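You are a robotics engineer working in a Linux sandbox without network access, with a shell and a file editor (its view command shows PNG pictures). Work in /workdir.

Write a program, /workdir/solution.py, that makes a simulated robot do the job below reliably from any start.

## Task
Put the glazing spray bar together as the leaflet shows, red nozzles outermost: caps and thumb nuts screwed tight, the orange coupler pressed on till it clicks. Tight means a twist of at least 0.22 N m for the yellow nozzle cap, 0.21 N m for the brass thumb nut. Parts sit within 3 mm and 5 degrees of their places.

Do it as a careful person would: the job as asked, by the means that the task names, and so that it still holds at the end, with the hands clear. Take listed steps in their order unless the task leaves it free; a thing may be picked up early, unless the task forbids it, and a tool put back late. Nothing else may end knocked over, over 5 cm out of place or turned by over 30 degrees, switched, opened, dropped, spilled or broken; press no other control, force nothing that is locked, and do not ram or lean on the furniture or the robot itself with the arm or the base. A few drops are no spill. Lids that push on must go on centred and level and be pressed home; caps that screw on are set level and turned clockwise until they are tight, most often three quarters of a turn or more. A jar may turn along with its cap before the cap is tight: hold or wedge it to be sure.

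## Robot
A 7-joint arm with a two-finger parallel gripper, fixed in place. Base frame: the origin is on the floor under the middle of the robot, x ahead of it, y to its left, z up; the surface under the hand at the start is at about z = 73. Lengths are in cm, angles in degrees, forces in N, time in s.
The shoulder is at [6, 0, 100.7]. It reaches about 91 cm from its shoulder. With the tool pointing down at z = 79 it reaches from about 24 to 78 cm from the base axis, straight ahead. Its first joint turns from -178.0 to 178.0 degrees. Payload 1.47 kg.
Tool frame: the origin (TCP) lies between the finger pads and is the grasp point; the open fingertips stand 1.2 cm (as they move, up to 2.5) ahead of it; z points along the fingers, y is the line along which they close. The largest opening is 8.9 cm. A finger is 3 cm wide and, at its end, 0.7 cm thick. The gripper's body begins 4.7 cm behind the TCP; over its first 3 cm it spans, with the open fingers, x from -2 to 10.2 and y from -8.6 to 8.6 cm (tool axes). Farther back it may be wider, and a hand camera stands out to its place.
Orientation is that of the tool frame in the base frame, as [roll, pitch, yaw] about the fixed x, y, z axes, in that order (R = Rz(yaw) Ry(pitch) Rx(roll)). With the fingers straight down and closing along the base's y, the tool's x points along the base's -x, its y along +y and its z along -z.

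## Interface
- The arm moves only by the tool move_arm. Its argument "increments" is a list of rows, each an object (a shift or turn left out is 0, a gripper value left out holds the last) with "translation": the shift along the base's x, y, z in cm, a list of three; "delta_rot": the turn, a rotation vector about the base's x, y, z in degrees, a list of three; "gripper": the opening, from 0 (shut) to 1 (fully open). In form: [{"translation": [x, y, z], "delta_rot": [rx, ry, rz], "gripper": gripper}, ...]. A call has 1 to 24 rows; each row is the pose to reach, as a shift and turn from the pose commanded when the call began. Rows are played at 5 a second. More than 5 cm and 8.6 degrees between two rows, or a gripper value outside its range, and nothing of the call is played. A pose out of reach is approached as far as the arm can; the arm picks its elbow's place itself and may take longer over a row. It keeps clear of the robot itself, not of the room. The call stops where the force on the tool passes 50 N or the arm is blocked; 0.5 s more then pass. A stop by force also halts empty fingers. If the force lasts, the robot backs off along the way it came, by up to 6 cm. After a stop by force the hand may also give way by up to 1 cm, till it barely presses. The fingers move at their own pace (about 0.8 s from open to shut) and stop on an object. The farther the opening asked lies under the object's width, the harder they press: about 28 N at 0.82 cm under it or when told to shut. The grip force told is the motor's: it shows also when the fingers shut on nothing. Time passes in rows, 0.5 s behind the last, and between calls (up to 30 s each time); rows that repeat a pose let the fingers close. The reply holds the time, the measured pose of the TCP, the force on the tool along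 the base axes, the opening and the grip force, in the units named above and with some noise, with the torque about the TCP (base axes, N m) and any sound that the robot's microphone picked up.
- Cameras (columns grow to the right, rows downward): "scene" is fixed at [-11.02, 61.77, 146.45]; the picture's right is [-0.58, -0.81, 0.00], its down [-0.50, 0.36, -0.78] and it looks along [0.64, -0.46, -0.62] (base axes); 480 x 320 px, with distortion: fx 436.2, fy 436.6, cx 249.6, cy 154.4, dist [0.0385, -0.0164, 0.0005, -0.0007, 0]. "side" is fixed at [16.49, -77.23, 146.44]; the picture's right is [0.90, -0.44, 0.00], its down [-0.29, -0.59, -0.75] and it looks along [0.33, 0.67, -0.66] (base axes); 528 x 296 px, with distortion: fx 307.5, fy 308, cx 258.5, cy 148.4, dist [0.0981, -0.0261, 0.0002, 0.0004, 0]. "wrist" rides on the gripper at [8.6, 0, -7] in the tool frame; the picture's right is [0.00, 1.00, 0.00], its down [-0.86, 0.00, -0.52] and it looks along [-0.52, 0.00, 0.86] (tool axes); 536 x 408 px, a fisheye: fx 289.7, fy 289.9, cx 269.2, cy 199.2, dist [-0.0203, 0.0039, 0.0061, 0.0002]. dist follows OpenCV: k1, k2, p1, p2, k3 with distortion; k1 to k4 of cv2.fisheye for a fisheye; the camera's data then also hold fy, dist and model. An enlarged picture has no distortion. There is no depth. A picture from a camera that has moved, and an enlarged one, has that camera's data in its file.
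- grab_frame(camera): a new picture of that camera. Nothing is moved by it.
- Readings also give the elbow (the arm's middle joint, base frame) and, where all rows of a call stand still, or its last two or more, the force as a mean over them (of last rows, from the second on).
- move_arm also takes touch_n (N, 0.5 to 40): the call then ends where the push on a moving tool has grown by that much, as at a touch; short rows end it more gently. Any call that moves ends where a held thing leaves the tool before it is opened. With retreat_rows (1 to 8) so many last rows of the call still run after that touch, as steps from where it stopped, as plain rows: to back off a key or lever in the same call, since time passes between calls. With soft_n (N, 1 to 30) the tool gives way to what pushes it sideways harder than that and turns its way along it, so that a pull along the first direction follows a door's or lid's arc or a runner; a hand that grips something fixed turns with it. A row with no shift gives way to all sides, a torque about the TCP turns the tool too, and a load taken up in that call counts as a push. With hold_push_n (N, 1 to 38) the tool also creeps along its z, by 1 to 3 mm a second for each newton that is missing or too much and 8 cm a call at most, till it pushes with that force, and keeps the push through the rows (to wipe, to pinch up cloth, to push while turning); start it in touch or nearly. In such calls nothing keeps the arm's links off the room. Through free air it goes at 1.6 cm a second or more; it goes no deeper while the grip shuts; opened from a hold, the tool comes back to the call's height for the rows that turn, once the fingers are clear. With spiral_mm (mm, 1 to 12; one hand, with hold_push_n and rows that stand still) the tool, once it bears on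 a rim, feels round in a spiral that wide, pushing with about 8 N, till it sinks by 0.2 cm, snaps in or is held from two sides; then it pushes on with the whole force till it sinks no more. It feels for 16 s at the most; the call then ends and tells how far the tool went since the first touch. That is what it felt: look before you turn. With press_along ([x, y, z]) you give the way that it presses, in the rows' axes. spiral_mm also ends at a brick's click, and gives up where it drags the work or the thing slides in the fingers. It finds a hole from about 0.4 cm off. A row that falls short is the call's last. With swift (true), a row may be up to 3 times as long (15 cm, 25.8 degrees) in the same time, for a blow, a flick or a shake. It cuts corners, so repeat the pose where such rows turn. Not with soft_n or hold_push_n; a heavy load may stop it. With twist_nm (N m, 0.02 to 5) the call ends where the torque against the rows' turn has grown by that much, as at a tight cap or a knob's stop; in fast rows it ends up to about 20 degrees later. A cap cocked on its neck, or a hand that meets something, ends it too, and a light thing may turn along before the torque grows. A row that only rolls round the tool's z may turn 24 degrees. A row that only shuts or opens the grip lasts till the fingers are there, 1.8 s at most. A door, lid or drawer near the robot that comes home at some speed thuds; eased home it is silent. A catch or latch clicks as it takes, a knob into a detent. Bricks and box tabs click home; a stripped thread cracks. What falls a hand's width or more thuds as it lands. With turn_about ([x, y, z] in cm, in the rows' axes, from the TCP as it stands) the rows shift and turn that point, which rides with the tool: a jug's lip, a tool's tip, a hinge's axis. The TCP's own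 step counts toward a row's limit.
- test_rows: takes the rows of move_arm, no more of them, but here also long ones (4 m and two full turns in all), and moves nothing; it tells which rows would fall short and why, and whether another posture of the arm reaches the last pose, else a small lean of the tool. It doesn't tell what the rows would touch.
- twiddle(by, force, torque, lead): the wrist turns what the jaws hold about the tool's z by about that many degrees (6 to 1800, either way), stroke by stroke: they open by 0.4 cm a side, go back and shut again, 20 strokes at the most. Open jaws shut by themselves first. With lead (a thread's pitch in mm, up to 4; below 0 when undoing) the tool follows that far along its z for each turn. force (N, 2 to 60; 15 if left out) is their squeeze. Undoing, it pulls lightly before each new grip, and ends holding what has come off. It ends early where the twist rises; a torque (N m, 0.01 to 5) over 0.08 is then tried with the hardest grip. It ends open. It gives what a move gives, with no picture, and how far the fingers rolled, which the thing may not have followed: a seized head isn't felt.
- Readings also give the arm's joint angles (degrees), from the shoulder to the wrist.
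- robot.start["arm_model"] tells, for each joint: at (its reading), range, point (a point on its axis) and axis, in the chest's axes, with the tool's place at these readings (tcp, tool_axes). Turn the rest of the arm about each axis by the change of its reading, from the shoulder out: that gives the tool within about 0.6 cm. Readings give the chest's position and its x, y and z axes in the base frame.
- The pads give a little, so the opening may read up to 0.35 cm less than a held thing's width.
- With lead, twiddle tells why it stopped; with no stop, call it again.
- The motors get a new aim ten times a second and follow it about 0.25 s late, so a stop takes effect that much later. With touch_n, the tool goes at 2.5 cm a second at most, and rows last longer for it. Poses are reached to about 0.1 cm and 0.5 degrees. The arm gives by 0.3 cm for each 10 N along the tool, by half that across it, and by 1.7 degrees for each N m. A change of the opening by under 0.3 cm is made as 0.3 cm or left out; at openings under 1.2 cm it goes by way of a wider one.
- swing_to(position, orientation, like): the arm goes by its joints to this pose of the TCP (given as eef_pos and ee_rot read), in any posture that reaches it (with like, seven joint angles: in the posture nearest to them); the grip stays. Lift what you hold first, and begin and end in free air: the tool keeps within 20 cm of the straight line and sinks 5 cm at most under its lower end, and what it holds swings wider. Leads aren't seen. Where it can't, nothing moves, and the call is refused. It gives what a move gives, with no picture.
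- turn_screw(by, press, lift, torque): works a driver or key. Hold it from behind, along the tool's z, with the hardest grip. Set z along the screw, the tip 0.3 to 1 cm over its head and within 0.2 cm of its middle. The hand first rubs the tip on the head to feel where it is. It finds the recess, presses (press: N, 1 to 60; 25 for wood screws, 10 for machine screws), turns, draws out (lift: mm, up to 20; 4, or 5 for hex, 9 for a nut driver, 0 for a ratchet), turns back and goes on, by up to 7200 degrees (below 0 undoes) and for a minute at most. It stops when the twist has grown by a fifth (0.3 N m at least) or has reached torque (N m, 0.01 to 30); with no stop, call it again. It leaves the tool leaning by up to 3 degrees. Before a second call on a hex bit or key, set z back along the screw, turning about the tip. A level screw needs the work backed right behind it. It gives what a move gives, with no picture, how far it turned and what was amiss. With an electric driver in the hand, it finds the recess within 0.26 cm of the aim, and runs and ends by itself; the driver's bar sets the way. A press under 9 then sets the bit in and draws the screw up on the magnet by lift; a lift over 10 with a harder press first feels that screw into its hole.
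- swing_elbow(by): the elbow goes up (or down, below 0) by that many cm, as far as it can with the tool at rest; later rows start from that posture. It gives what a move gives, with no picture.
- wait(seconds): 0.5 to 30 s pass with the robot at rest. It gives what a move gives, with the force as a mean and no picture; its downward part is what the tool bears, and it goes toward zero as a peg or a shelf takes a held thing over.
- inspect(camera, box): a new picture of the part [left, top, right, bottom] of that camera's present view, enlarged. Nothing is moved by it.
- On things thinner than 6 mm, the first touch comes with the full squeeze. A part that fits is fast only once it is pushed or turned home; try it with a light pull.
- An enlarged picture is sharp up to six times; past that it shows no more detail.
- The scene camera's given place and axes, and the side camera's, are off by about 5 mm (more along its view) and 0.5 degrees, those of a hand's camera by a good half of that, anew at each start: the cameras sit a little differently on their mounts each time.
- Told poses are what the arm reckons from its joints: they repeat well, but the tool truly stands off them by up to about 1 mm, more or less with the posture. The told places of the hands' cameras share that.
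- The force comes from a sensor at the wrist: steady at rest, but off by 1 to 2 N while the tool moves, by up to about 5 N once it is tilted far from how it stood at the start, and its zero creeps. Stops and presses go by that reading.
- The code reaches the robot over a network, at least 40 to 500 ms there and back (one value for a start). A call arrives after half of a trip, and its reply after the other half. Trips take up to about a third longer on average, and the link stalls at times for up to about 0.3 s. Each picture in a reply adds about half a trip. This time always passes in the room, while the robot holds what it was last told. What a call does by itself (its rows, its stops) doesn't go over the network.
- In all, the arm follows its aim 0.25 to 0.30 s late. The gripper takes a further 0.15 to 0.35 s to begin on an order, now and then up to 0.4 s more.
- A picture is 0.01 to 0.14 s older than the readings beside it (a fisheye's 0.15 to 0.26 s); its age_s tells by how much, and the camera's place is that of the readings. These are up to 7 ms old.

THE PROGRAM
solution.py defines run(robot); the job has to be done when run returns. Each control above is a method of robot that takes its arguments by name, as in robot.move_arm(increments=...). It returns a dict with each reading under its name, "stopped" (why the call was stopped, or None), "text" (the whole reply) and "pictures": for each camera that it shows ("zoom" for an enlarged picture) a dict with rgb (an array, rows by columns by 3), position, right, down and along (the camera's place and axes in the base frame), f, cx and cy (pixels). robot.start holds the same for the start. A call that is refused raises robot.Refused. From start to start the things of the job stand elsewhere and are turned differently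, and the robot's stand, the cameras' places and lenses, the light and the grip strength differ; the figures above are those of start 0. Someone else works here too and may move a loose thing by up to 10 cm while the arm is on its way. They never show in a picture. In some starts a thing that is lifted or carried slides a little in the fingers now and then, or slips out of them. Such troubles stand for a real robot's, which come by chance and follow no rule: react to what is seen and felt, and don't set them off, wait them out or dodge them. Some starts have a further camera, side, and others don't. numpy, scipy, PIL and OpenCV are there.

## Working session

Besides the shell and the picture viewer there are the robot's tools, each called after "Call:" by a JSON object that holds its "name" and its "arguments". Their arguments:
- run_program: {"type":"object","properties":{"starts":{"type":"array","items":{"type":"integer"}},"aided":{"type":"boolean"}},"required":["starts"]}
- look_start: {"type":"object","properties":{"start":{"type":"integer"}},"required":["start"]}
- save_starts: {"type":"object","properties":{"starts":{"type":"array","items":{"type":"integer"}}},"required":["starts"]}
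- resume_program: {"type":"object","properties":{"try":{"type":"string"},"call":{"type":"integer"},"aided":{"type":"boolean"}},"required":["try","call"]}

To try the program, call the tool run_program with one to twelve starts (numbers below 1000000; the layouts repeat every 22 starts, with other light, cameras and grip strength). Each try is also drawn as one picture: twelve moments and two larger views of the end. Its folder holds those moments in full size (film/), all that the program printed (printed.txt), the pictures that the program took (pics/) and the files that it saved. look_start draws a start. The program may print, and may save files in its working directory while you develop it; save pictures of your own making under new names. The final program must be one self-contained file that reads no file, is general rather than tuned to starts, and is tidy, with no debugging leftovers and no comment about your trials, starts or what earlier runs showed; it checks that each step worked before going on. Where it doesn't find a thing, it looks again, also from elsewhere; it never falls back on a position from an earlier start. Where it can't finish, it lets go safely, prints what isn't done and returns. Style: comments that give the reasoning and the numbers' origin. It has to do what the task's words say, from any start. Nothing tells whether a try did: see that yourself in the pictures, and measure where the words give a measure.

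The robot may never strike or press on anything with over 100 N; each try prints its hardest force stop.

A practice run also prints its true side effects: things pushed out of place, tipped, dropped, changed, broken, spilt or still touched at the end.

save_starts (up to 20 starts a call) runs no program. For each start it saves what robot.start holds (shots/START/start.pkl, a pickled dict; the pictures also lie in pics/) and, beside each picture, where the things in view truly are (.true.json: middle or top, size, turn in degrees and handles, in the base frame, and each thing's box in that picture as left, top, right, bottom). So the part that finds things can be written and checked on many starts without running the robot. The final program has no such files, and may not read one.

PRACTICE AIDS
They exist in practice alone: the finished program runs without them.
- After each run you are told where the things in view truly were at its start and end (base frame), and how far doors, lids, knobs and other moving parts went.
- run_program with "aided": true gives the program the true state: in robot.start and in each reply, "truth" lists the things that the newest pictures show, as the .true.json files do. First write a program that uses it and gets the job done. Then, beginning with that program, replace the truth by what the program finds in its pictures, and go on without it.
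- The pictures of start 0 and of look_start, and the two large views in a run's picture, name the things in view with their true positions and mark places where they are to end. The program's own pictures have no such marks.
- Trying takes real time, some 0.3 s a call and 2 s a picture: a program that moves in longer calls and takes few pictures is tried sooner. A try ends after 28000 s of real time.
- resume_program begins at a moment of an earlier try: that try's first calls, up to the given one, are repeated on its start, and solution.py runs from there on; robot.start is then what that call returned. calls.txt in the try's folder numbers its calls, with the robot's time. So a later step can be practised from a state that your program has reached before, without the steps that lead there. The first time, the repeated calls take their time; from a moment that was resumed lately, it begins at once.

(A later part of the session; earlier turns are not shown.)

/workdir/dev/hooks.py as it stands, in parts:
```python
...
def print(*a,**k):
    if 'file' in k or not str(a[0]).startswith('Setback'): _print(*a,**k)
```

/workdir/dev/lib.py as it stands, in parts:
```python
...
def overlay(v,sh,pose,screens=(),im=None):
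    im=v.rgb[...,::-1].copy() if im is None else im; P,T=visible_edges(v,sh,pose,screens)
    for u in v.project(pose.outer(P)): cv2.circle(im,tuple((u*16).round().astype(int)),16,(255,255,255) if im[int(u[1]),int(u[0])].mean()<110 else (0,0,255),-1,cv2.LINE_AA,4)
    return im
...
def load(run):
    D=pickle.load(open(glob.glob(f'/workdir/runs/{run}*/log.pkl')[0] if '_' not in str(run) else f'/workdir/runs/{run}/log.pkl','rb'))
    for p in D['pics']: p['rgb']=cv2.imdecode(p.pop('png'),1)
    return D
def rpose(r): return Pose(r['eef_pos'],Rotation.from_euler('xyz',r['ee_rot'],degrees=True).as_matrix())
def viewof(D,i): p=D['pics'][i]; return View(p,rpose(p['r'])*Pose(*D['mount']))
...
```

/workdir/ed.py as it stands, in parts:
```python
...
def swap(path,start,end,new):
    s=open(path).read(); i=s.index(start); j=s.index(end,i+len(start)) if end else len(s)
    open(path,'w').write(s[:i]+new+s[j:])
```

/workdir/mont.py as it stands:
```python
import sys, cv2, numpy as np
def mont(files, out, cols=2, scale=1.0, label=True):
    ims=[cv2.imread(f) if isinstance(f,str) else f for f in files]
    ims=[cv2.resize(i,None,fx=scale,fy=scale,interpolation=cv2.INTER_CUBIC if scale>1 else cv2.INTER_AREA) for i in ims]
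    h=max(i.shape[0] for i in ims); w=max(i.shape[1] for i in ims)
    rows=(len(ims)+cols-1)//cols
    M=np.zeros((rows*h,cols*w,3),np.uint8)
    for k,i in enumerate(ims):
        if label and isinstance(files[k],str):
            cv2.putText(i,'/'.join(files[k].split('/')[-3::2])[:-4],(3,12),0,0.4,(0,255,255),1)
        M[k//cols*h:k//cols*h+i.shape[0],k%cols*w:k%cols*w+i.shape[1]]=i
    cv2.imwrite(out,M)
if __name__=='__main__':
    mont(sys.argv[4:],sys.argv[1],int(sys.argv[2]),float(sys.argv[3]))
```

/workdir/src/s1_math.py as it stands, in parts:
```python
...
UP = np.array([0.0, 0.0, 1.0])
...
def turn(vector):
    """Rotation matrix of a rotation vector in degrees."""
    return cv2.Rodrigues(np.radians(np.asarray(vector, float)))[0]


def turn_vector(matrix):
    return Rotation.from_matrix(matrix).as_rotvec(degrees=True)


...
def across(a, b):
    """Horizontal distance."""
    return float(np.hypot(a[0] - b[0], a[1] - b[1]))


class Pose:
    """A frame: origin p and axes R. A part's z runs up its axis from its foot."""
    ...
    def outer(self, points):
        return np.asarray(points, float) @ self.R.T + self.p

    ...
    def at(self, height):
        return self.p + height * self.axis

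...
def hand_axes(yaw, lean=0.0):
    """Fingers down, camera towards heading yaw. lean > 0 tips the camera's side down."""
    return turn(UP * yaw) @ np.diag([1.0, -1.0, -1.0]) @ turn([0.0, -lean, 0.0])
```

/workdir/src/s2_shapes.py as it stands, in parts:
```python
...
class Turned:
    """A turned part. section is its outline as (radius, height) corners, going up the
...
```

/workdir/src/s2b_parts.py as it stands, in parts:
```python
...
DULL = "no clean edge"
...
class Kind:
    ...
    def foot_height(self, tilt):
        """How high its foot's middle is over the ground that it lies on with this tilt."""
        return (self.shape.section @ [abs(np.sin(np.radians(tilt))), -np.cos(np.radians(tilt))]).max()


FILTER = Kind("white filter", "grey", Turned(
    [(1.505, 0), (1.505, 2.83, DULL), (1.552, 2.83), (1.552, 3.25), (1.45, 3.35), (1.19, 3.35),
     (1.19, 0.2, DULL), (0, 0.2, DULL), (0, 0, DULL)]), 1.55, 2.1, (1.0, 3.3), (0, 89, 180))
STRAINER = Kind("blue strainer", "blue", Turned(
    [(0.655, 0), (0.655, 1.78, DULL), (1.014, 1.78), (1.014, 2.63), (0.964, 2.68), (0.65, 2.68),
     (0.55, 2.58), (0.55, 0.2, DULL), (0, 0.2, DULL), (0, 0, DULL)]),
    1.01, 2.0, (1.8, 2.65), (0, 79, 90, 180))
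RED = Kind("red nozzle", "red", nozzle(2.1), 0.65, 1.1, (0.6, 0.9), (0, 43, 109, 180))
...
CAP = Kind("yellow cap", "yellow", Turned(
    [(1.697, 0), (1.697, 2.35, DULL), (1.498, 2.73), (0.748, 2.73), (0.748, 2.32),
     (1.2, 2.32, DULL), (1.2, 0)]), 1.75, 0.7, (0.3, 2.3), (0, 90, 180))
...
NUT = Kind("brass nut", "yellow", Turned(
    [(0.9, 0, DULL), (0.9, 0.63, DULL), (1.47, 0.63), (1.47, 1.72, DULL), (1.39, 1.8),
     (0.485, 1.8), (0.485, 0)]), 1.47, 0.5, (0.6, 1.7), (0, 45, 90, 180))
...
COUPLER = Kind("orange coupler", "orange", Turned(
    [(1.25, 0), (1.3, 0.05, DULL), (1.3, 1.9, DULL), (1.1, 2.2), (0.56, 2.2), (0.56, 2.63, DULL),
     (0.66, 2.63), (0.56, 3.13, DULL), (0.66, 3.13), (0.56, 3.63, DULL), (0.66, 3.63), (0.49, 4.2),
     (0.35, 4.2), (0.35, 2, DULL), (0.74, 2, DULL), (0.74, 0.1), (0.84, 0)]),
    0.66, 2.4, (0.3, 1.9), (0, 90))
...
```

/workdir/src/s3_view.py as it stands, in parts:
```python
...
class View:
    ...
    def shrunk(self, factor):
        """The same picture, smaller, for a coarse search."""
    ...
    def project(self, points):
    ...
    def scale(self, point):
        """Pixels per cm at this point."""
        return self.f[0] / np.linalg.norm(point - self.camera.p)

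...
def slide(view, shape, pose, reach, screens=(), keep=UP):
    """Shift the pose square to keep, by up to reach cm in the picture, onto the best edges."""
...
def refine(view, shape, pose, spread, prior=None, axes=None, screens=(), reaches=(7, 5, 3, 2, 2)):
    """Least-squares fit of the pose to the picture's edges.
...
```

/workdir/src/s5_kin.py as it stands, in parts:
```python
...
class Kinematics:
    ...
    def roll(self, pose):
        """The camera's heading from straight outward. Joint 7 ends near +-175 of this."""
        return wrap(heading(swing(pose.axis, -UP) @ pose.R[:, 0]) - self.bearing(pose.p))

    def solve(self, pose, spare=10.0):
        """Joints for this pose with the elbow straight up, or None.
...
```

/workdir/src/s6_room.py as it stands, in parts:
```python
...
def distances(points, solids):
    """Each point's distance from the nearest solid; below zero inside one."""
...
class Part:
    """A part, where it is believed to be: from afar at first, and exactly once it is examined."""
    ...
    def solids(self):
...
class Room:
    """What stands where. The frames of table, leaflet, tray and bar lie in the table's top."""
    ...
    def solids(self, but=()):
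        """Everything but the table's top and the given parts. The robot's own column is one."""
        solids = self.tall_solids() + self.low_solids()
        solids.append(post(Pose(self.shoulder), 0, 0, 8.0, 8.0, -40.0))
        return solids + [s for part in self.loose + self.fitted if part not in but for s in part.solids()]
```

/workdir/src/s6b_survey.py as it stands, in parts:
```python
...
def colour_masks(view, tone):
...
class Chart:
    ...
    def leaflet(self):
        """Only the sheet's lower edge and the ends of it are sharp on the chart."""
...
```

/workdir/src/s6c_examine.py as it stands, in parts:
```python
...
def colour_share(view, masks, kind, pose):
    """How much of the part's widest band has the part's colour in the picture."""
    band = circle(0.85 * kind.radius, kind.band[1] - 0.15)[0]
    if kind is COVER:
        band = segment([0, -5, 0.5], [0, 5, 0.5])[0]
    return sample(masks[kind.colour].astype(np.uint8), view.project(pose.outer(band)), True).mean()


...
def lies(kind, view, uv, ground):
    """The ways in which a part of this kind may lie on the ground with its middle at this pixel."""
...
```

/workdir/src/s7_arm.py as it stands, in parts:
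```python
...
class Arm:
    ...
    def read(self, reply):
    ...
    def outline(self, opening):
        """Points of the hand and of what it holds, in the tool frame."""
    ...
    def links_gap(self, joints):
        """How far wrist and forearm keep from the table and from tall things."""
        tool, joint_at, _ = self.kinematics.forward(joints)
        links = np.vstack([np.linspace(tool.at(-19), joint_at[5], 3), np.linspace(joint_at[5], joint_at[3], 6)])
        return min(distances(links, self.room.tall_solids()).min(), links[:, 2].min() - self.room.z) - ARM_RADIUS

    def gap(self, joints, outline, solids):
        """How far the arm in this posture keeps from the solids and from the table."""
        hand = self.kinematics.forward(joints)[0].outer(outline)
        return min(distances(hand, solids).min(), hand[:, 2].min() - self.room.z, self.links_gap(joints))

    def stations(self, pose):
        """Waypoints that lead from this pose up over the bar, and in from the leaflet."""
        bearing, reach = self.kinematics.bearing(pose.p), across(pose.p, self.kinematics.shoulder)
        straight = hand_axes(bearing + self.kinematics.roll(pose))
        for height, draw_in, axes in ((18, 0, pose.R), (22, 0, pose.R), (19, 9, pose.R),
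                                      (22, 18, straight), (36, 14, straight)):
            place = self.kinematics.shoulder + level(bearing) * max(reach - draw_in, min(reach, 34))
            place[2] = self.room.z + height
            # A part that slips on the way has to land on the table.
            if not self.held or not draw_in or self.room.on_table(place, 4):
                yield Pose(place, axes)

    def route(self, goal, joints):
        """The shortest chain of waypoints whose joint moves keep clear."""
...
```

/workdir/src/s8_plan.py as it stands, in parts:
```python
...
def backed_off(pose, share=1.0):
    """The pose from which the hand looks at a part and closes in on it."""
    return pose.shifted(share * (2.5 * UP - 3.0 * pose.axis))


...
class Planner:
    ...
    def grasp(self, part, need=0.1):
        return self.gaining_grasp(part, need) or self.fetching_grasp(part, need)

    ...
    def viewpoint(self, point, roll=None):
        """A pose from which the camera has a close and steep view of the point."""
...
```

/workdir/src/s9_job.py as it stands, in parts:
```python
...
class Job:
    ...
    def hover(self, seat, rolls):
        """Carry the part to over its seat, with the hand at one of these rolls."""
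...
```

View /workdir/tmp/m.png

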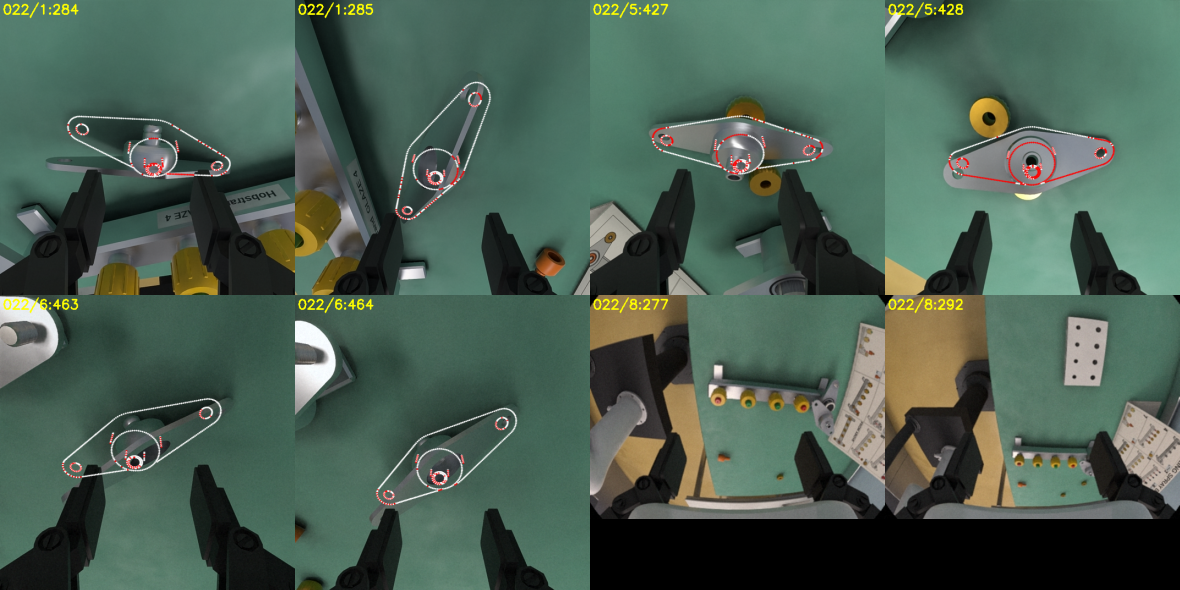

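```bash
cd /workdir && sed -n '/TESTDROP blue strainer .32/,/GAVE UP/p' runs/022_start6/log.txt | grep -v '^   #' | grep -v "^ fit" | cut -c1-330 | head -24
```

```text
TESTDROP blue strainer [32.29, 7.02, 14.36]
SETBACK test drop
SURVEY bar [54.10 -16.29 73.03 t0.0 y88] tray [56.85 31.15 73.03 t0.0 y93] leaflet [71.20 11.20 73.03 t0.0 y-12] 16 gre(73,-26) yel(48,49) ora(44,-27) blu(42,33) gre(62,20) yel(47,38) red(59,38) yel(34,-2) yel(38,-36) yel(36,7) red(32,38) yel(38,-11) blu(38,-7) gre(37,35) gre(76,-64) gre(40,-8)
bar [54.10 -16.29 73.03 t0.0 y88]
CHECK blue strainer False m 0.405 None None
 examine blue strainer [42.15 33.25 73.03 t0.0 y0] -> blue strainer [42.18 33.40 75.71 t177.3 y-180] m 0.703 pic 95 0.4s
 choose blue strainer [49.23, 13.88, 1.34] 177 tilt 118 yaw 90 w 2.0 o 3.1 after 25 m -0.68 0.1s
 examine blue strainer [42.18 33.40 75.71 t177.3 y-180] -> blue strainer [42.04 33.46 75.68 t178.5 y-180] m 0.674 pic 96 0.4s
 choose blue strainer [49.28, 13.98, 1.31] 178 tilt 118 yaw 90 w 2.0 o 3.1 after 26 m -0.77 0.1s
 grabbed blue strainer hold [0.59, -0.0, 1.28] tool [42.04 32.07 75.79 t118.0 y90] after 26.477 drop 0.641 w 1.96
 held True [0.62, -0.0, 1.3] axis [-0.87, 0.0, 0.49] m 0.61 pic 97
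 put_down [39.48 45.95 76.26 t153.5 y-20] 0.0s
   REFUSED swing_to it found no way there; nothing moved
 noway the arm refused a move
 choose blue strainer [62.05, 18.29, 1.62] 93 tilt 118 yaw -20 w 2.0 o 3.1 after 31 m 0.18 0.0s
 examine blue strainer [39.48 45.96 74.71 t92.6 y70] -> blue strainer [40.19 46.50 73.59 t78.5 y161] m 0.773 pic 98 0.4s
 choose blue strainer [62.61, 17.58, 0.83] 78 tilt 118 yaw -20 w 2.0 o 3.1 after 16 m 0.28 0.0s
 grabbed blue strainer hold [-0.13, 0.01, 4.3] tool [36.71 47.75 75.71 t118.0 y-20] after 16.492 drop 0.0 w 1.96
 held True [-0.13, 0.01, 4.33] axis [-0.29, -0.01, -0.96] m 0.7 pic 99
 put_down [39.47 51.94 77.15 t163.5 y-20] 0.0s
 choose blue strainer [68.01, 18.51, 1.27] 0 tilt 180 yaw -15 w 2.0 o 3.1 after None m 0.00 0.0s
 examine blue strainer [38.23 52.37 72.96 t0.4 y160] -> blue strainer [38.27 52.37 72.99 t0.2 y160] m 0.839 pic 100 0.1s
 choose blue strainer [68.0, 18.47, 1.3] 0 tilt 180 yaw -15 w 2.0 o 3.1 after None m 0.00 0.0s
 grabbed blue strainer hold [-0.0, 0.0, 4.51] tool [38.27 52.36 77.48 t179.8 y-15] after None drop 0.0 w 1.88
```

```bash
cd /workdir && grep -v '^   #' runs/022_start6/log.txt | grep -v "^ fit" | awk '/no blue strainer was found/{n++} n<3' | grep -E "SURVEY|CHECK|grabbed|SETBACK|TESTDROP|examine blue|choose blue|noway" | cut -c1-300 | tail -32
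```

```text
 examine blue strainer [42.15 33.25 73.03 t0.0 y0] -> blue strainer [42.18 33.40 75.71 t177.3 y-180] m 0.703 pic 95 0.4s
 choose blue strainer [49.23, 13.88, 1.34] 177 tilt 118 yaw 90 w 2.0 o 3.1 after 25 m -0.68 0.1s
 examine blue strainer [42.18 33.40 75.71 t177.3 y-180] -> blue strainer [42.04 33.46 75.68 t178.5 y-180] m 0.674 pic 96 0.4s
 choose blue strainer [49.28, 13.98, 1.31] 178 tilt 118 yaw 90 w 2.0 o 3.1 after 26 m -0.77 0.1s
 grabbed blue strainer hold [0.59, -0.0, 1.28] tool [42.04 32.07 75.79 t118.0 y90] after 26.477 drop 0.641 w 1.96
 noway the arm refused a move
 choose blue strainer [62.05, 18.29, 1.62] 93 tilt 118 yaw -20 w 2.0 o 3.1 after 31 m 0.18 0.0s
 examine blue strainer [39.48 45.96 74.71 t92.6 y70] -> blue strainer [40.19 46.50 73.59 t78.5 y161] m 0.773 pic 98 0.4s
 choose blue strainer [62.61, 17.58, 0.83] 78 tilt 118 yaw -20 w 2.0 o 3.1 after 16 m 0.28 0.0s
 grabbed blue strainer hold [-0.13, 0.01, 4.3] tool [36.71 47.75 75.71 t118.0 y-20] after 16.492 drop 0.0 w 1.96
 choose blue strainer [68.01, 18.51, 1.27] 0 tilt 180 yaw -15 w 2.0 o 3.1 after None m 0.00 0.0s
 examine blue strainer [38.23 52.37 72.96 t0.4 y160] -> blue strainer [38.27 52.37 72.99 t0.2 y160] m 0.839 pic 100 0.1s
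 choose blue strainer [68.0, 18.47, 1.3] 0 tilt 180 yaw -15 w 2.0 o 3.1 after None m 0.00 0.0s
 grabbed blue strainer hold [-0.0, 0.0, 4.51] tool [38.27 52.36 77.48 t179.8 y-15] after None drop 0.0 w 1.88
CHECK blue strainer True m 0.769 [0.01, -0.05, -0.01] 0.239
 examine blue strainer [37.95 -7.00 73.03 t0.0 y0] -> blue strainer [40.10 -8.08 73.61 t78.2 y154] m 0.801 pic 105 0.5s
 choose blue strainer [8.2, 15.51, 0.86] 78 tilt 180 yaw 75 w 3.0 o 4.1 after 0 m -0.21 0.4s
 examine blue strainer [40.10 -8.08 73.61 t78.2 y154] -> blue strainer [40.10 -8.06 73.61 t78.2 y154] m 0.814 pic 106 0.1s
 choose blue strainer [8.22, 15.51, 0.86] 78 tilt 180 yaw 75 w 3.0 o 4.1 after 0 m -0.21 0.3s
 grabbed blue strainer hold [-0.27, 1.29, 2.57] tool [38.88 -7.47 76.20 t180.0 y75] after 0 drop 0.0 w 2.96
 choose blue strainer [32.2, 14.32, 0.8] 78 tilt 126 yaw 19 w 2.0 o 3.1 after 24 m 0.28 0.1s
 noway no free way for the arm
SETBACK no blue strainer was found that could be picked up
SURVEY bar [54.10 -16.29 73.03 t0.0 y88] tray [56.85 31.15 73.03 t0.0 y93] leaflet [71.55 11.90 73.03 t0.0 y-12] 18 gre(73,-26) yel(35,7) yel(34,-2) ora(44,-27) yel(48,48) yel(47,39) red(59,38) gre(62,20) yel(38,-11) yel(38,-36) red(31,38) gre(37,35) blu(40,16) gre(46,-64) gre(42,16) gre(84,-13) gre
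 examine blue strainer [40.05 15.75 73.03 t0.0 y0] -> blue strainer [42.35 16.73 73.70 t78.1 y-135] m 0.79 pic 118 0.4s
 choose blue strainer [32.01, 14.21, 0.95] 78 tilt 126 yaw 22 w 2.0 o 3.1 after 24 m 0.29 0.1s
 noway no free way for the arm
SETBACK no blue strainer was found that could be picked up
SURVEY bar [54.10 -16.29 73.03 t0.0 y88] tray [56.85 31.15 73.03 t0.0 y93] leaflet [71.20 11.20 73.03 t0.0 y-12] 13 gre(73,-26) yel(48,49) ora(44,-27) gre(63,20) yel(47,39) yel(36,7) red(59,38) yel(38,-36) yel(38,-11) blu(40,16) red(32,38) yel(34,-2) gre(37,35)
 examine blue strainer [40.40 15.75 73.03 t0.0 y0] -> blue strainer [42.27 16.74 73.61 t77.1 y-160] m 0.786 pic 129 0.4s
 choose blue strainer [32.03, 14.29, 0.88] 77 tilt 126 yaw 22 w 2.0 o 3.1 after 23 m 0.30 0.2s
 noway no free way for the arm
```

```bash
cd /workdir && cat dev/lib.py; cat dev/near.py; cat ed.py
```

```text
import sys,glob,pickle,json,time; sys.path+=['/workdir']
for _f in sorted(glob.glob('/workdir/src/s*.py')): exec(compile(open(_f).read(),_f,'exec'))
from mont import mont
def overlay(v,sh,pose,screens=(),im=None):
    im=v.rgb[...,::-1].copy() if im is None else im; P,T=visible_edges(v,sh,pose,screens)
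    for u in v.project(pose.outer(P)): cv2.circle(im,tuple((u*16).round().astype(int)),16,(255,255,255) if im[int(u[1]),int(u[0])].mean()<110 else (0,0,255),-1,cv2.LINE_AA,4)
    return im
def truth(s):
    T={}
    for f in glob.glob(f'/workdir/shots/{s}/pics/*.true.json'):
        for t in json.load(open(f))['things']: T[(t['name'],tuple(t['centre']))]=t
    return list(T.values())
def load(run):
    D=pickle.load(open(glob.glob(f'/workdir/runs/{run}*/log.pkl')[0] if '_' not in str(run) else f'/workdir/runs/{run}/log.pkl','rb'))
    for p in D['pics']: p['rgb']=cv2.imdecode(p.pop('png'),1)
    return D
def rpose(r): return Pose(r['eef_pos'],Rotation.from_euler('xyz',r['ee_rot'],degrees=True).as_matrix())
def viewof(D,i): p=D['pics'][i]; return View(p,rpose(p['r'])*Pose(*D['mount']))
def bgr(p): return (p['rgb'] if isinstance(p,dict) else p.rgb)[...,::-1].copy()
exec(open('/workdir/dev/lib.py').read())
from multiprocessing import Pool
from collections import Counter
start=pickle.load(open('/workdir/shots/0/start.pkl','rb'))
class Rb: pass
rb=Rb(); rb.start=start
job=Job(rb); room=job.room; room.table=flat([70,0,73.0]); room.table_half=np.array([50,65.]); KS=[FILTER,STRAINER,RED,CAP,NUT,COUPLER]
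def scene(seed):
    rng=np.random.default_rng(seed); kind=KS[seed%6]; yaw=90+rng.uniform(-25,25)+180*rng.integers(2)
    room.bar=flat(np.array([rng.uniform(48,66),rng.uniform(-8,8),73.0])-14*level(yaw),yaw)
    first=[s.kind for s in room.seats].index(kind)
    for i,s in enumerate(room.seats): s.done=i<first+(rng.integers(3) if kind in(STRAINER,CAP) else 0)
    tilt=rng.choice(kind.rests,p=np.array([1 if t in(0,180) else 4 for t in kind.rests])/sum(1 if t in(0,180) else 4 for t in kind.rests))
    axes=turn(UP*rng.uniform(0,360))@turn([0,tilt,0]); sol=room.low_solids()
    tgt=room.bar.outer([rng.choice([rng.uniform(-2,31),rng.uniform(-1,5),rng.uniform(25,30)]),0,0]); a=rng.uniform(0,360)
    for d in np.arange(45,0,-0.05):
        foot=tgt+d*level(a); foot[2]=73+kind.foot_height(tilt); part=Part(kind,Pose(foot,axes))
        if distances(foot[None],sol)[0]<6 and distances(part.skin[::3],sol).min()<0.05: break
    room.loose=[part]; return part
def one(seed):
    part=scene(seed); P=job.planner; t=time.time()
    r=('gain' if P.gaining_grasp(part) else 'fetch' if P.fetching_grasp(part) else 'tight' if P.fetching_grasp(part,-0.2) else '')
    d='drag' if P.best_grasp(pressing_grasps(part),part,0.1) else ''
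    return part.kind.name,r,d,round(time.time()-t,1),room.bar.inner(part.middle).round(1).tolist(),round(part.pose.tilt),seed
if __name__=='__main__':
    with Pool() as P: R=P.map(one,range(int(sys.argv[1])))
    print(Counter((r[1],r[2]) for r in R)); print('time',np.percentile([r[3] for r in R],[50,90,100]))
    for r in R:
        if not r[1]: print(r)
def edit(path,*pairs):
    s=open(path).read()
    for a,b in zip(pairs[::2],pairs[1::2]):
        assert s.count(a)==1,(path,s.count(a),a)
        s=s.replace(a,b)
    open(path,'w').write(s)
def swap(path,start,end,new):
    s=open(path).read(); i=s.index(start); j=s.index(end,i+len(start)) if end else len(s)
    open(path,'w').write(s[:i]+new+s[j:])
```

```bash
cd /workdir && cp -r src src_bak6 && cat > dev/rt.py <<'EOF'
exec(open('/workdir/dev/lib.py').read())
start=pickle.load(open('/workdir/shots/6/start.pkl','rb'))
class Rb: pass
rb=Rb(); rb.start=start
job=Job(rb); room=job.room; arm=job.arm; K=job.kinematics
D=pickle.load(open('runs/022_start6/log.pkl','rb'))
room.table=Pose(*D['table']); room.table_half=D['half']; room.bar=Pose(*D['bar']); room.tray=Pose(*D['tray']); room.leaflet=Pose(*D['leaflet'])
r=D['pics'][118]['r']; arm.pose=rpose(r); arm.joints=np.array(r['joint angles']); arm.opening=3.1
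part=Part(STRAINER,Pose([42.35,16.73,73.70],turn(UP*-160)@turn([0,78.1,0]))); room.loose=[part]
g=job.planner.grasp(part); hover=backed_off(g.pose); j=K.solve(hover,3)
print(hover.p,hover.tilt,hover.yaw,j.round(),arm.joints.round())
sol,out=room.solids(),arm.outline(3.1)
print(arm.gap(j,out,sol),arm.links_gap(j))
for p in arm.stations(hover):
    q=K.solve(p,3); print(p.p.round(),round(p.tilt),None if q is None else (q.round(),[round(arm.gap(x,out,sol),1) for x in np.linspace(j,q,8)]))
print(arm.route(hover,j))
EOF
python3 dev/rt.py
```

```text
[36.8229464  14.718317   80.26220156] 126.0 19.999999999999996 [ 34.  34.   0. 177.  11. -84.   7.] [ 25.  -7.   0. 150.  -0.  37.  10.]
3.578454325293446 9.632743488970888
[37. 15. 91.] 126 None
[37. 15. 95.] 126 None
[37. 15. 92.] 126 None
[37. 15. 95.] 180 (array([ 26., -24.,   0., 143.,   0.,  61.,   6.]), [np.float64(3.6), np.float64(0.4), np.float64(-0.0), np.float64(1.4), np.float64(3.7), np.float64(7.1), np.float64(11.7), np.float64(17.5)])
[ 37.  15. 109.] 180 (array([ 26., -27.,   0., 122.,  -0.,  85.,   6.]), [np.float64(3.6), np.float64(0.5), np.float64(2.5), np.float64(4.5), np.float64(8.8), np.float64(14.9), np.float64(21.5), np.float64(22.3)])
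None
```

```bash
cd /workdir && cat > dev/rt2.py <<'EOF'
exec(open('/workdir/dev/lib.py').read())
from multiprocessing import Pool
from collections import Counter
start=pickle.load(open('/workdir/shots/6/start.pkl','rb'))
class Rb: pass
rb=Rb(); rb.start=start
job=Job(rb); room=job.room; arm=job.arm; K=job.kinematics
D=pickle.load(open('runs/022_start6/log.pkl','rb'))
room.table=Pose(*D['table']); room.table_half=D['half']; room.bar=Pose(*D['bar']); room.tray=Pose(*D['tray']); room.leaflet=Pose(*D['leaflet'])
def one(seed):
    rng=np.random.default_rng(seed); kind=[STRAINER,RED,CAP,COUPLER,NUT,FILTER][seed%6]; tilt=rng.choice(kind.rests)
    room.loose=[]
    while True:
        p=room.table.outer(np.append(rng.uniform(-1,1,2)*(room.table_half-3),0))
        if distances(p[None]+UP,room.solids())[0]>3 and 22<across(p,room.shoulder)<80: break
    part=Part(kind,Pose(p+UP*kind.foot_height(tilt),turn(UP*rng.uniform(0,360))@turn([0,tilt,0]))); room.loose=[part]
    arm.pose=Pose([50,0,100],hand_axes(rng.uniform(-120,120))); arm.joints=K.solve(arm.pose); arm.opening=4
    try: arm.pose=job.planner.viewpoint(part.middle); arm.joints=K.solve(arm.pose)
    except NoWay: pass
    g=job.planner.grasp(part)
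    if not g: return 'nograsp',0,0
    arm.opening=g.opening; h=backed_off(g.pose); j=K.solve(h,3); t=time.time()
    if arm.gap(j,arm.outline(arm.opening),room.solids())<=0: return 'notfine',0,0
    r=arm.route(h,j)
    return ('ok%d'%len(r) if r else 'noroute'),time.time()-t,(round(across(p,room.shoulder)),round(h.tilt),round(K.roll(h)),round(h.p[2]-73))
if __name__=='__main__':
    with Pool() as P: R=P.map(one,range(int(sys.argv[1])))
    print(sorted(Counter(r[0] for r in R).items()),np.percentile([r[1] for r in R],[50,90,100]).round(2)); print([r[2] for r in R if r[0]=='noroute'][:30])
EOF
time python3 dev/rt2.py 600
```

```text
[('noroute', 6), ('ok1', 477), ('ok2', 115), ('ok3', 2)] [0.03 0.05 0.26]
[(42, 118, -11, 7), (50, 118, -12, 7), (42, 122, -5, 7), (42, 120, 4, 7), (63, 118, -12, 7), (43, 120, 1, 7)]
real	1m0.715s
user	1m51.778s
sys	0m0.317s
```

```bash
cd /workdir && python3 - <<'EOF'
from ed import *
swap('src/s7_arm.py','    def stations(self, pose):','            place = self.kinematics.shoulder','''    def stations(self, pose):
        """Waypoints that lead from this pose up over the bar, and in from the leaflet. Out of a
        deep lean the joints' way dips towards the table, so that is undone bit by bit."""
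        bearing, reach = self.kinematics.bearing(pose.p), across(pose.p, self.kinematics.shoulder)
        straight = hand_axes(bearing + self.kinematics.roll(pose))
        for share in (0.2, 0.5) if pose.tilt < 150 else ():
            yield Pose(pose.p + 14 * share * UP, turn(share * turn_vector(straight @ pose.R.T)) @ pose.R)
        for height, draw_in, axes in ((18, 0, pose.R), (22, 0, pose.R), (19, 9, pose.R),
                                      (22, 18, straight), (36, 14, straight)):
''')
EOF
time python3 dev/rt2.py 1200
```

```text
[('nograsp', 1), ('noroute', 2), ('ok1', 952), ('ok2', 234), ('ok3', 11)] [0.03 0.05 0.29]
[(42, 122, -5, 7), (63, 118, -12, 7)]
real	2m2.956s
user	3m52.622s
sys	0m0.297s
```

```bash
cd /workdir && cat > dev/ex.py <<'EOF'
exec(open('/workdir/dev/lib.py').read())
def roomof(D):
    room=Room(D['shoulder']); room.table=Pose(*D['table']); room.table_half=D['half']; room.bar=Pose(*D['bar']); room.tray=D['tray'] and Pose(*D['tray']); room.leaflet=D['leaflet'] and Pose(*D['leaflet']); room.tone=D['tone']; return room
EOF
cat > tmp/a.py <<'EOF'
exec(open('/workdir/dev/ex.py').read())
D=load('022_start0'); room=roomof(D); v=viewof(D,34)
pose=Pose([54.1,-8.7,72.98+3.35],turn([0,180,0]))
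p,m=refine(v,FILTER.shape,pose,[2,2,.15,4,4,0]); print(p.p,p.tilt,m,colour_share(v,colour_masks(v,room.tone),FILTER,p))
mont([overlay(v,FILTER.shape,p),(colour_masks(v,room.tone)['grey'][...,None]*np.ones(3)*255).astype(np.uint8)],'tmp/m.png',2,0.8)
small=v.shrunk(min(1,20/v.scale(pose.p)))
print(slide(small,FILTER.shape,pose,1.7)[1],sorted([round(slide(small,FILTER.shape,g,1.7)[1],2) for g in lies(FILTER,v,v.project(pose.at(1.7)),room.z)])[::-1])
EOF
python3 tmp/a.py
```

```text
[53.97586856 -8.68052461 76.10386321] 178.40450421890506 0.3576597879578787 0.9682539682539683
0.45411003 [np.float32(0.54), np.float32(0.46), np.float32(0.41), np.float32(0.4), np.float32(0.38), np.float32(0.35), np.float32(0.33), np.float32(0.32), np.float32(0.31), np.float32(0.3), np.float32(0.28), np.float32(0.28), np.float32(0.28), np.float32(0.27), np.float32(0.26), np.float32(0.26), np.float32(0.25), np.float32(0.23), np.float32(0.22), np.float32(0.21), np.float32(0.2), np.float32(0.18), np.float32(0.16), np.float32(0.16), np.float32(0.16), np.float32(0.15)]
```

View /workdir/tmp/m.png

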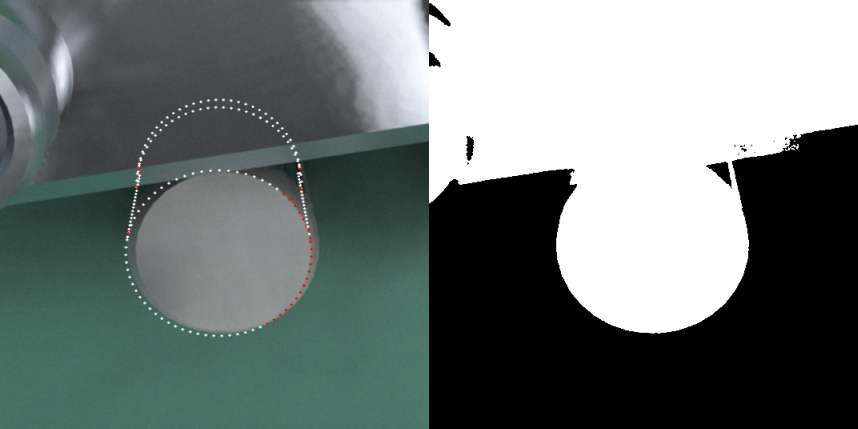

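```bash
cd /workdir && for s in 1 5 6 8 10; do grep -B9 "CHECK white filter True" runs/022_start$s/log.txt | grep -v "pic " | cut -c1-170 | tail -7; grep -A14 "fit aim housing" runs/022_start$s/log.txt | head -1 | cut -c1-100; awk '/fit aim housing/{f=1} f&&/touch_n|sink/{print; n++} /sink/&&f{exit}' runs/022_start$s/log.txt | cut -c1-170; done
```

```text
   #160 move_arm {'touch_n': 10} [41.03, 12.37, 81.88] w 3.08 gf 28.1 F [-0.6, -0.8, 2.7] Tz 0.0
   #162 move_arm {'touch_n': 20} [41.06, 12.39, 81.88] w 3.08 gf 28.3 F [-1.1, -1.0, 4.7] Tz 0.0
 sink short -0.385 side [-0.01, -0.01] F [-1.0, -0.9, 4.6]
   #164 move_arm  [41.06, 12.39, 81.88] w 4.16 gf 0.1 F [0.4, -0.5, 0.1] Tz 0.0
   #165 move_arm {'touch_n': 8} [41.03, 12.41, 87.15] w 4.16 gf 0.1 F [0.2, -0.3, 0.0] Tz -0.01
CHECK white filter True m 0.688 [-0.0, -0.03, -0.24] 0.382
   #305 move_arm {'touch_n': 10} [49.0, -18.57, 81.95] w 3.08 gf 27.8 F [-1.4, 0.3, 3.9] Tz 0.01
   #307 move_arm {'touch_n': 20} [49.01, -18.54, 81.7] w 3.08 gf 27.6 F [-1.4, -0.6, 5.8] Tz -0.04
 sink short -0.379 side [0.03, -0.04] F [-1.6, -0.1, 5.8]
   #309 move_arm  [49.01, -18.54, 81.7] w 4.15 gf 0.1 F [0.0, -0.3, 0.3] Tz 0.0
   #310 move_arm {'touch_n': 8} [48.87, -18.47, 86.84] w 4.15 gf 0.1 F [0.0, -0.2, 0.2] Tz 0.0
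CHECK white filter True m 0.711 [-0.06, 0.01, -0.36] 0.188
   #219 move_arm {'touch_n': 10} [54.13, -16.31, 81.84] w 3.08 gf 27.8 F [-2.6, 0.2, 2.9] Tz -0.02
   #221 move_arm {'touch_n': 20} [54.16, -16.3, 81.75] w 3.08 gf 28.2 F [-3.5, 0.5, 6.1] Tz -0.02
 sink short -0.366 side [0.06, -0.01] F [-3.6, 0.7, 6.2]
   #223 move_arm  [54.16, -16.3, 81.75] w 4.16 gf 0.1 F [-0.2, -0.2, -0.3] Tz -0.01
   #224 move_arm {'touch_n': 8} [54.1, -16.27, 86.88] w 4.16 gf 0.0 F [-0.1, -0.1, -0.5] Tz -0.02
CHECK white filter True m 0.649 [0.03, -0.1, -0.34] 0.624
   #206 move_arm {'touch_n': 10} [64.68, 3.97, 81.89] w 3.08 gf 27.9 F [-2.1, -0.5, 3.2] Tz 0.0
   #208 move_arm {'touch_n': 20} [64.68, 3.99, 81.78] w 3.08 gf 27.9 F [-3.1, -1.1, 6.3] Tz 0.02
 sink short -0.308 side [0.05, 0.01] F [-3.2, -1.2, 6.3]
   #210 move_arm  [64.68, 3.99, 81.78] w 4.17 gf 0.0 F [-0.1, -0.3, 0.4] Tz 0.0
   #211 move_arm {'touch_n': 8} [64.61, 3.97, 86.91] w 4.17 gf 0.1 F [0.0, -0.2, 0.1] Tz -0.01
CHECK white filter True m 0.615 [-0.16, 0.01, -0.2] 1.043
   #481 move_arm {'touch_n': 3} [32.06, -44.1, 81.93] w 3.08 gf 28.1 F [0.9, -0.9, -2.1] Tz -0.01 STOP stopped in row 14: the force on the tool changed by as much as was 
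   #483 move_arm {'touch_n': 10} [32.13, -44.13, 81.75] w 3.08 gf 28.8 F [1.3, 0.5, 2.0] Tz -0.01
 sink short -0.401 side [0.02, -0.02] F [1.8, -0.1, 1.7]
   #485 move_arm  [32.07, -44.13, 81.66] w 4.16 gf 0.0 F [-0.2, -0.6, 0.0] Tz -0.02
   #486 move_arm {'touch_n': 8} [32.09, -44.15, 87.2] w 4.16 gf 0.0 F [-0.3, -0.2, 0.0] Tz -0.02
CHECK white filter True m 0.631 [-0.05, -0.0, -0.33] 0.414
```

```bash
cd /workdir && cat > tmp/a.py <<'EOF'
exec(open('/workdir/dev/ex.py').read())
def F(c,up): return Turned(([(1.505-c,0),(1.505,c)] if c else [(1.505,0)])+[(1.505, 2.83+up, DULL), (1.552, 2.83+up), (1.552, 3.25+up), (1.45, 3.35+up), (1.19, 3.35+up),(1.19, 0.2, DULL), (0, 0.2, DULL), (0, 0, DULL)])
S=[F(0,0),F(.125,0),F(.125,.05),F(.125,.1)]; R=[]
for run in ['022_start%d'%s for s in (0,1,5,6,8,10)]+['018_start%d'%s for s in (2,4,7)]:
    D=load(run)
    for i,p in enumerate(D['pics']):
        if p.get('shape')=='white filter' and p['tag']=='look_at' and p['merit']>0.55:
            v=viewof(D,i); P=Pose(*p['pose']); out=[refine(v,s,P,[2,2,.3,4,4,8 if P.tilt>5 else 0]) for s in S]
            R.append([P.tilt>10]+[m for _,m in out]+[q.p[2]-D['table'][0][2] for q,_ in out])
R=np.array(R)
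for l in (0,1): print(l,(R[:,0]==l).sum(),R[R[:,0]==l].mean(0).round(3))
EOF
python3 tmp/a.py
```

```text
Traceback (most recent call last):
  File "/workdir/tmp/a.py", line 11, in <module>
    for l in (0,1): print(l,(R[:,0]==l).sum(),R[R[:,0]==l].mean(0).round(3))
                             ~^^^^^
IndexError: too many indices for array: array is 1-dimensional, but 2 were indexed
```

```bash
cd /workdir && sed -i "s/p\['tag'\]=='look_at' and /'kind0' in p and /" tmp/a.py && python3 tmp/a.py; python3 - <<'EOF'
import pickle,collections
D=pickle.load(open('/workdir/runs/022_start1/log.pkl','rb')); print(collections.Counter((p['tag'],p.get('shape')) for p in D['pics']).most_common(40))
EOF
```

```text
0 15 [ 0.     0.798  0.76   0.786  0.796 -0.06  -0.05  -0.086 -0.153]
1 36 [1.    0.653 0.592 0.631 0.493 1.864 1.933 1.9   1.904]
[(('', None), 176), (('', 'cover'), 49), (('', 'blue strainer'), 29), (('', 'yellow cap'), 29), (('measure_bar', 'housing'), 22), (('', 'green nozzle'), 20), (('', 'red nozzle'), 14), (('look_at_held', 'yellow cap'), 13), (('measure_bar', 'yellow cap'), 12), (('calibrate', 'housing'), 10), (('look_at_held', 'blue strainer'), 10), (('look_at_held', 'green nozzle'), 8), (('', 'white filter'), 7), (('look_at_held', 'red nozzle'), 7), (('measure_bar', 'port'), 5), (('', 'port'), 4), (('look_at_held', 'white filter'), 3), (('measure_bar', 'blue strainer'), 3), (('measure_bar', 'red nozzle'), 2), (('', 'brass nut'), 2), (('', 'housing'), 1)]
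```

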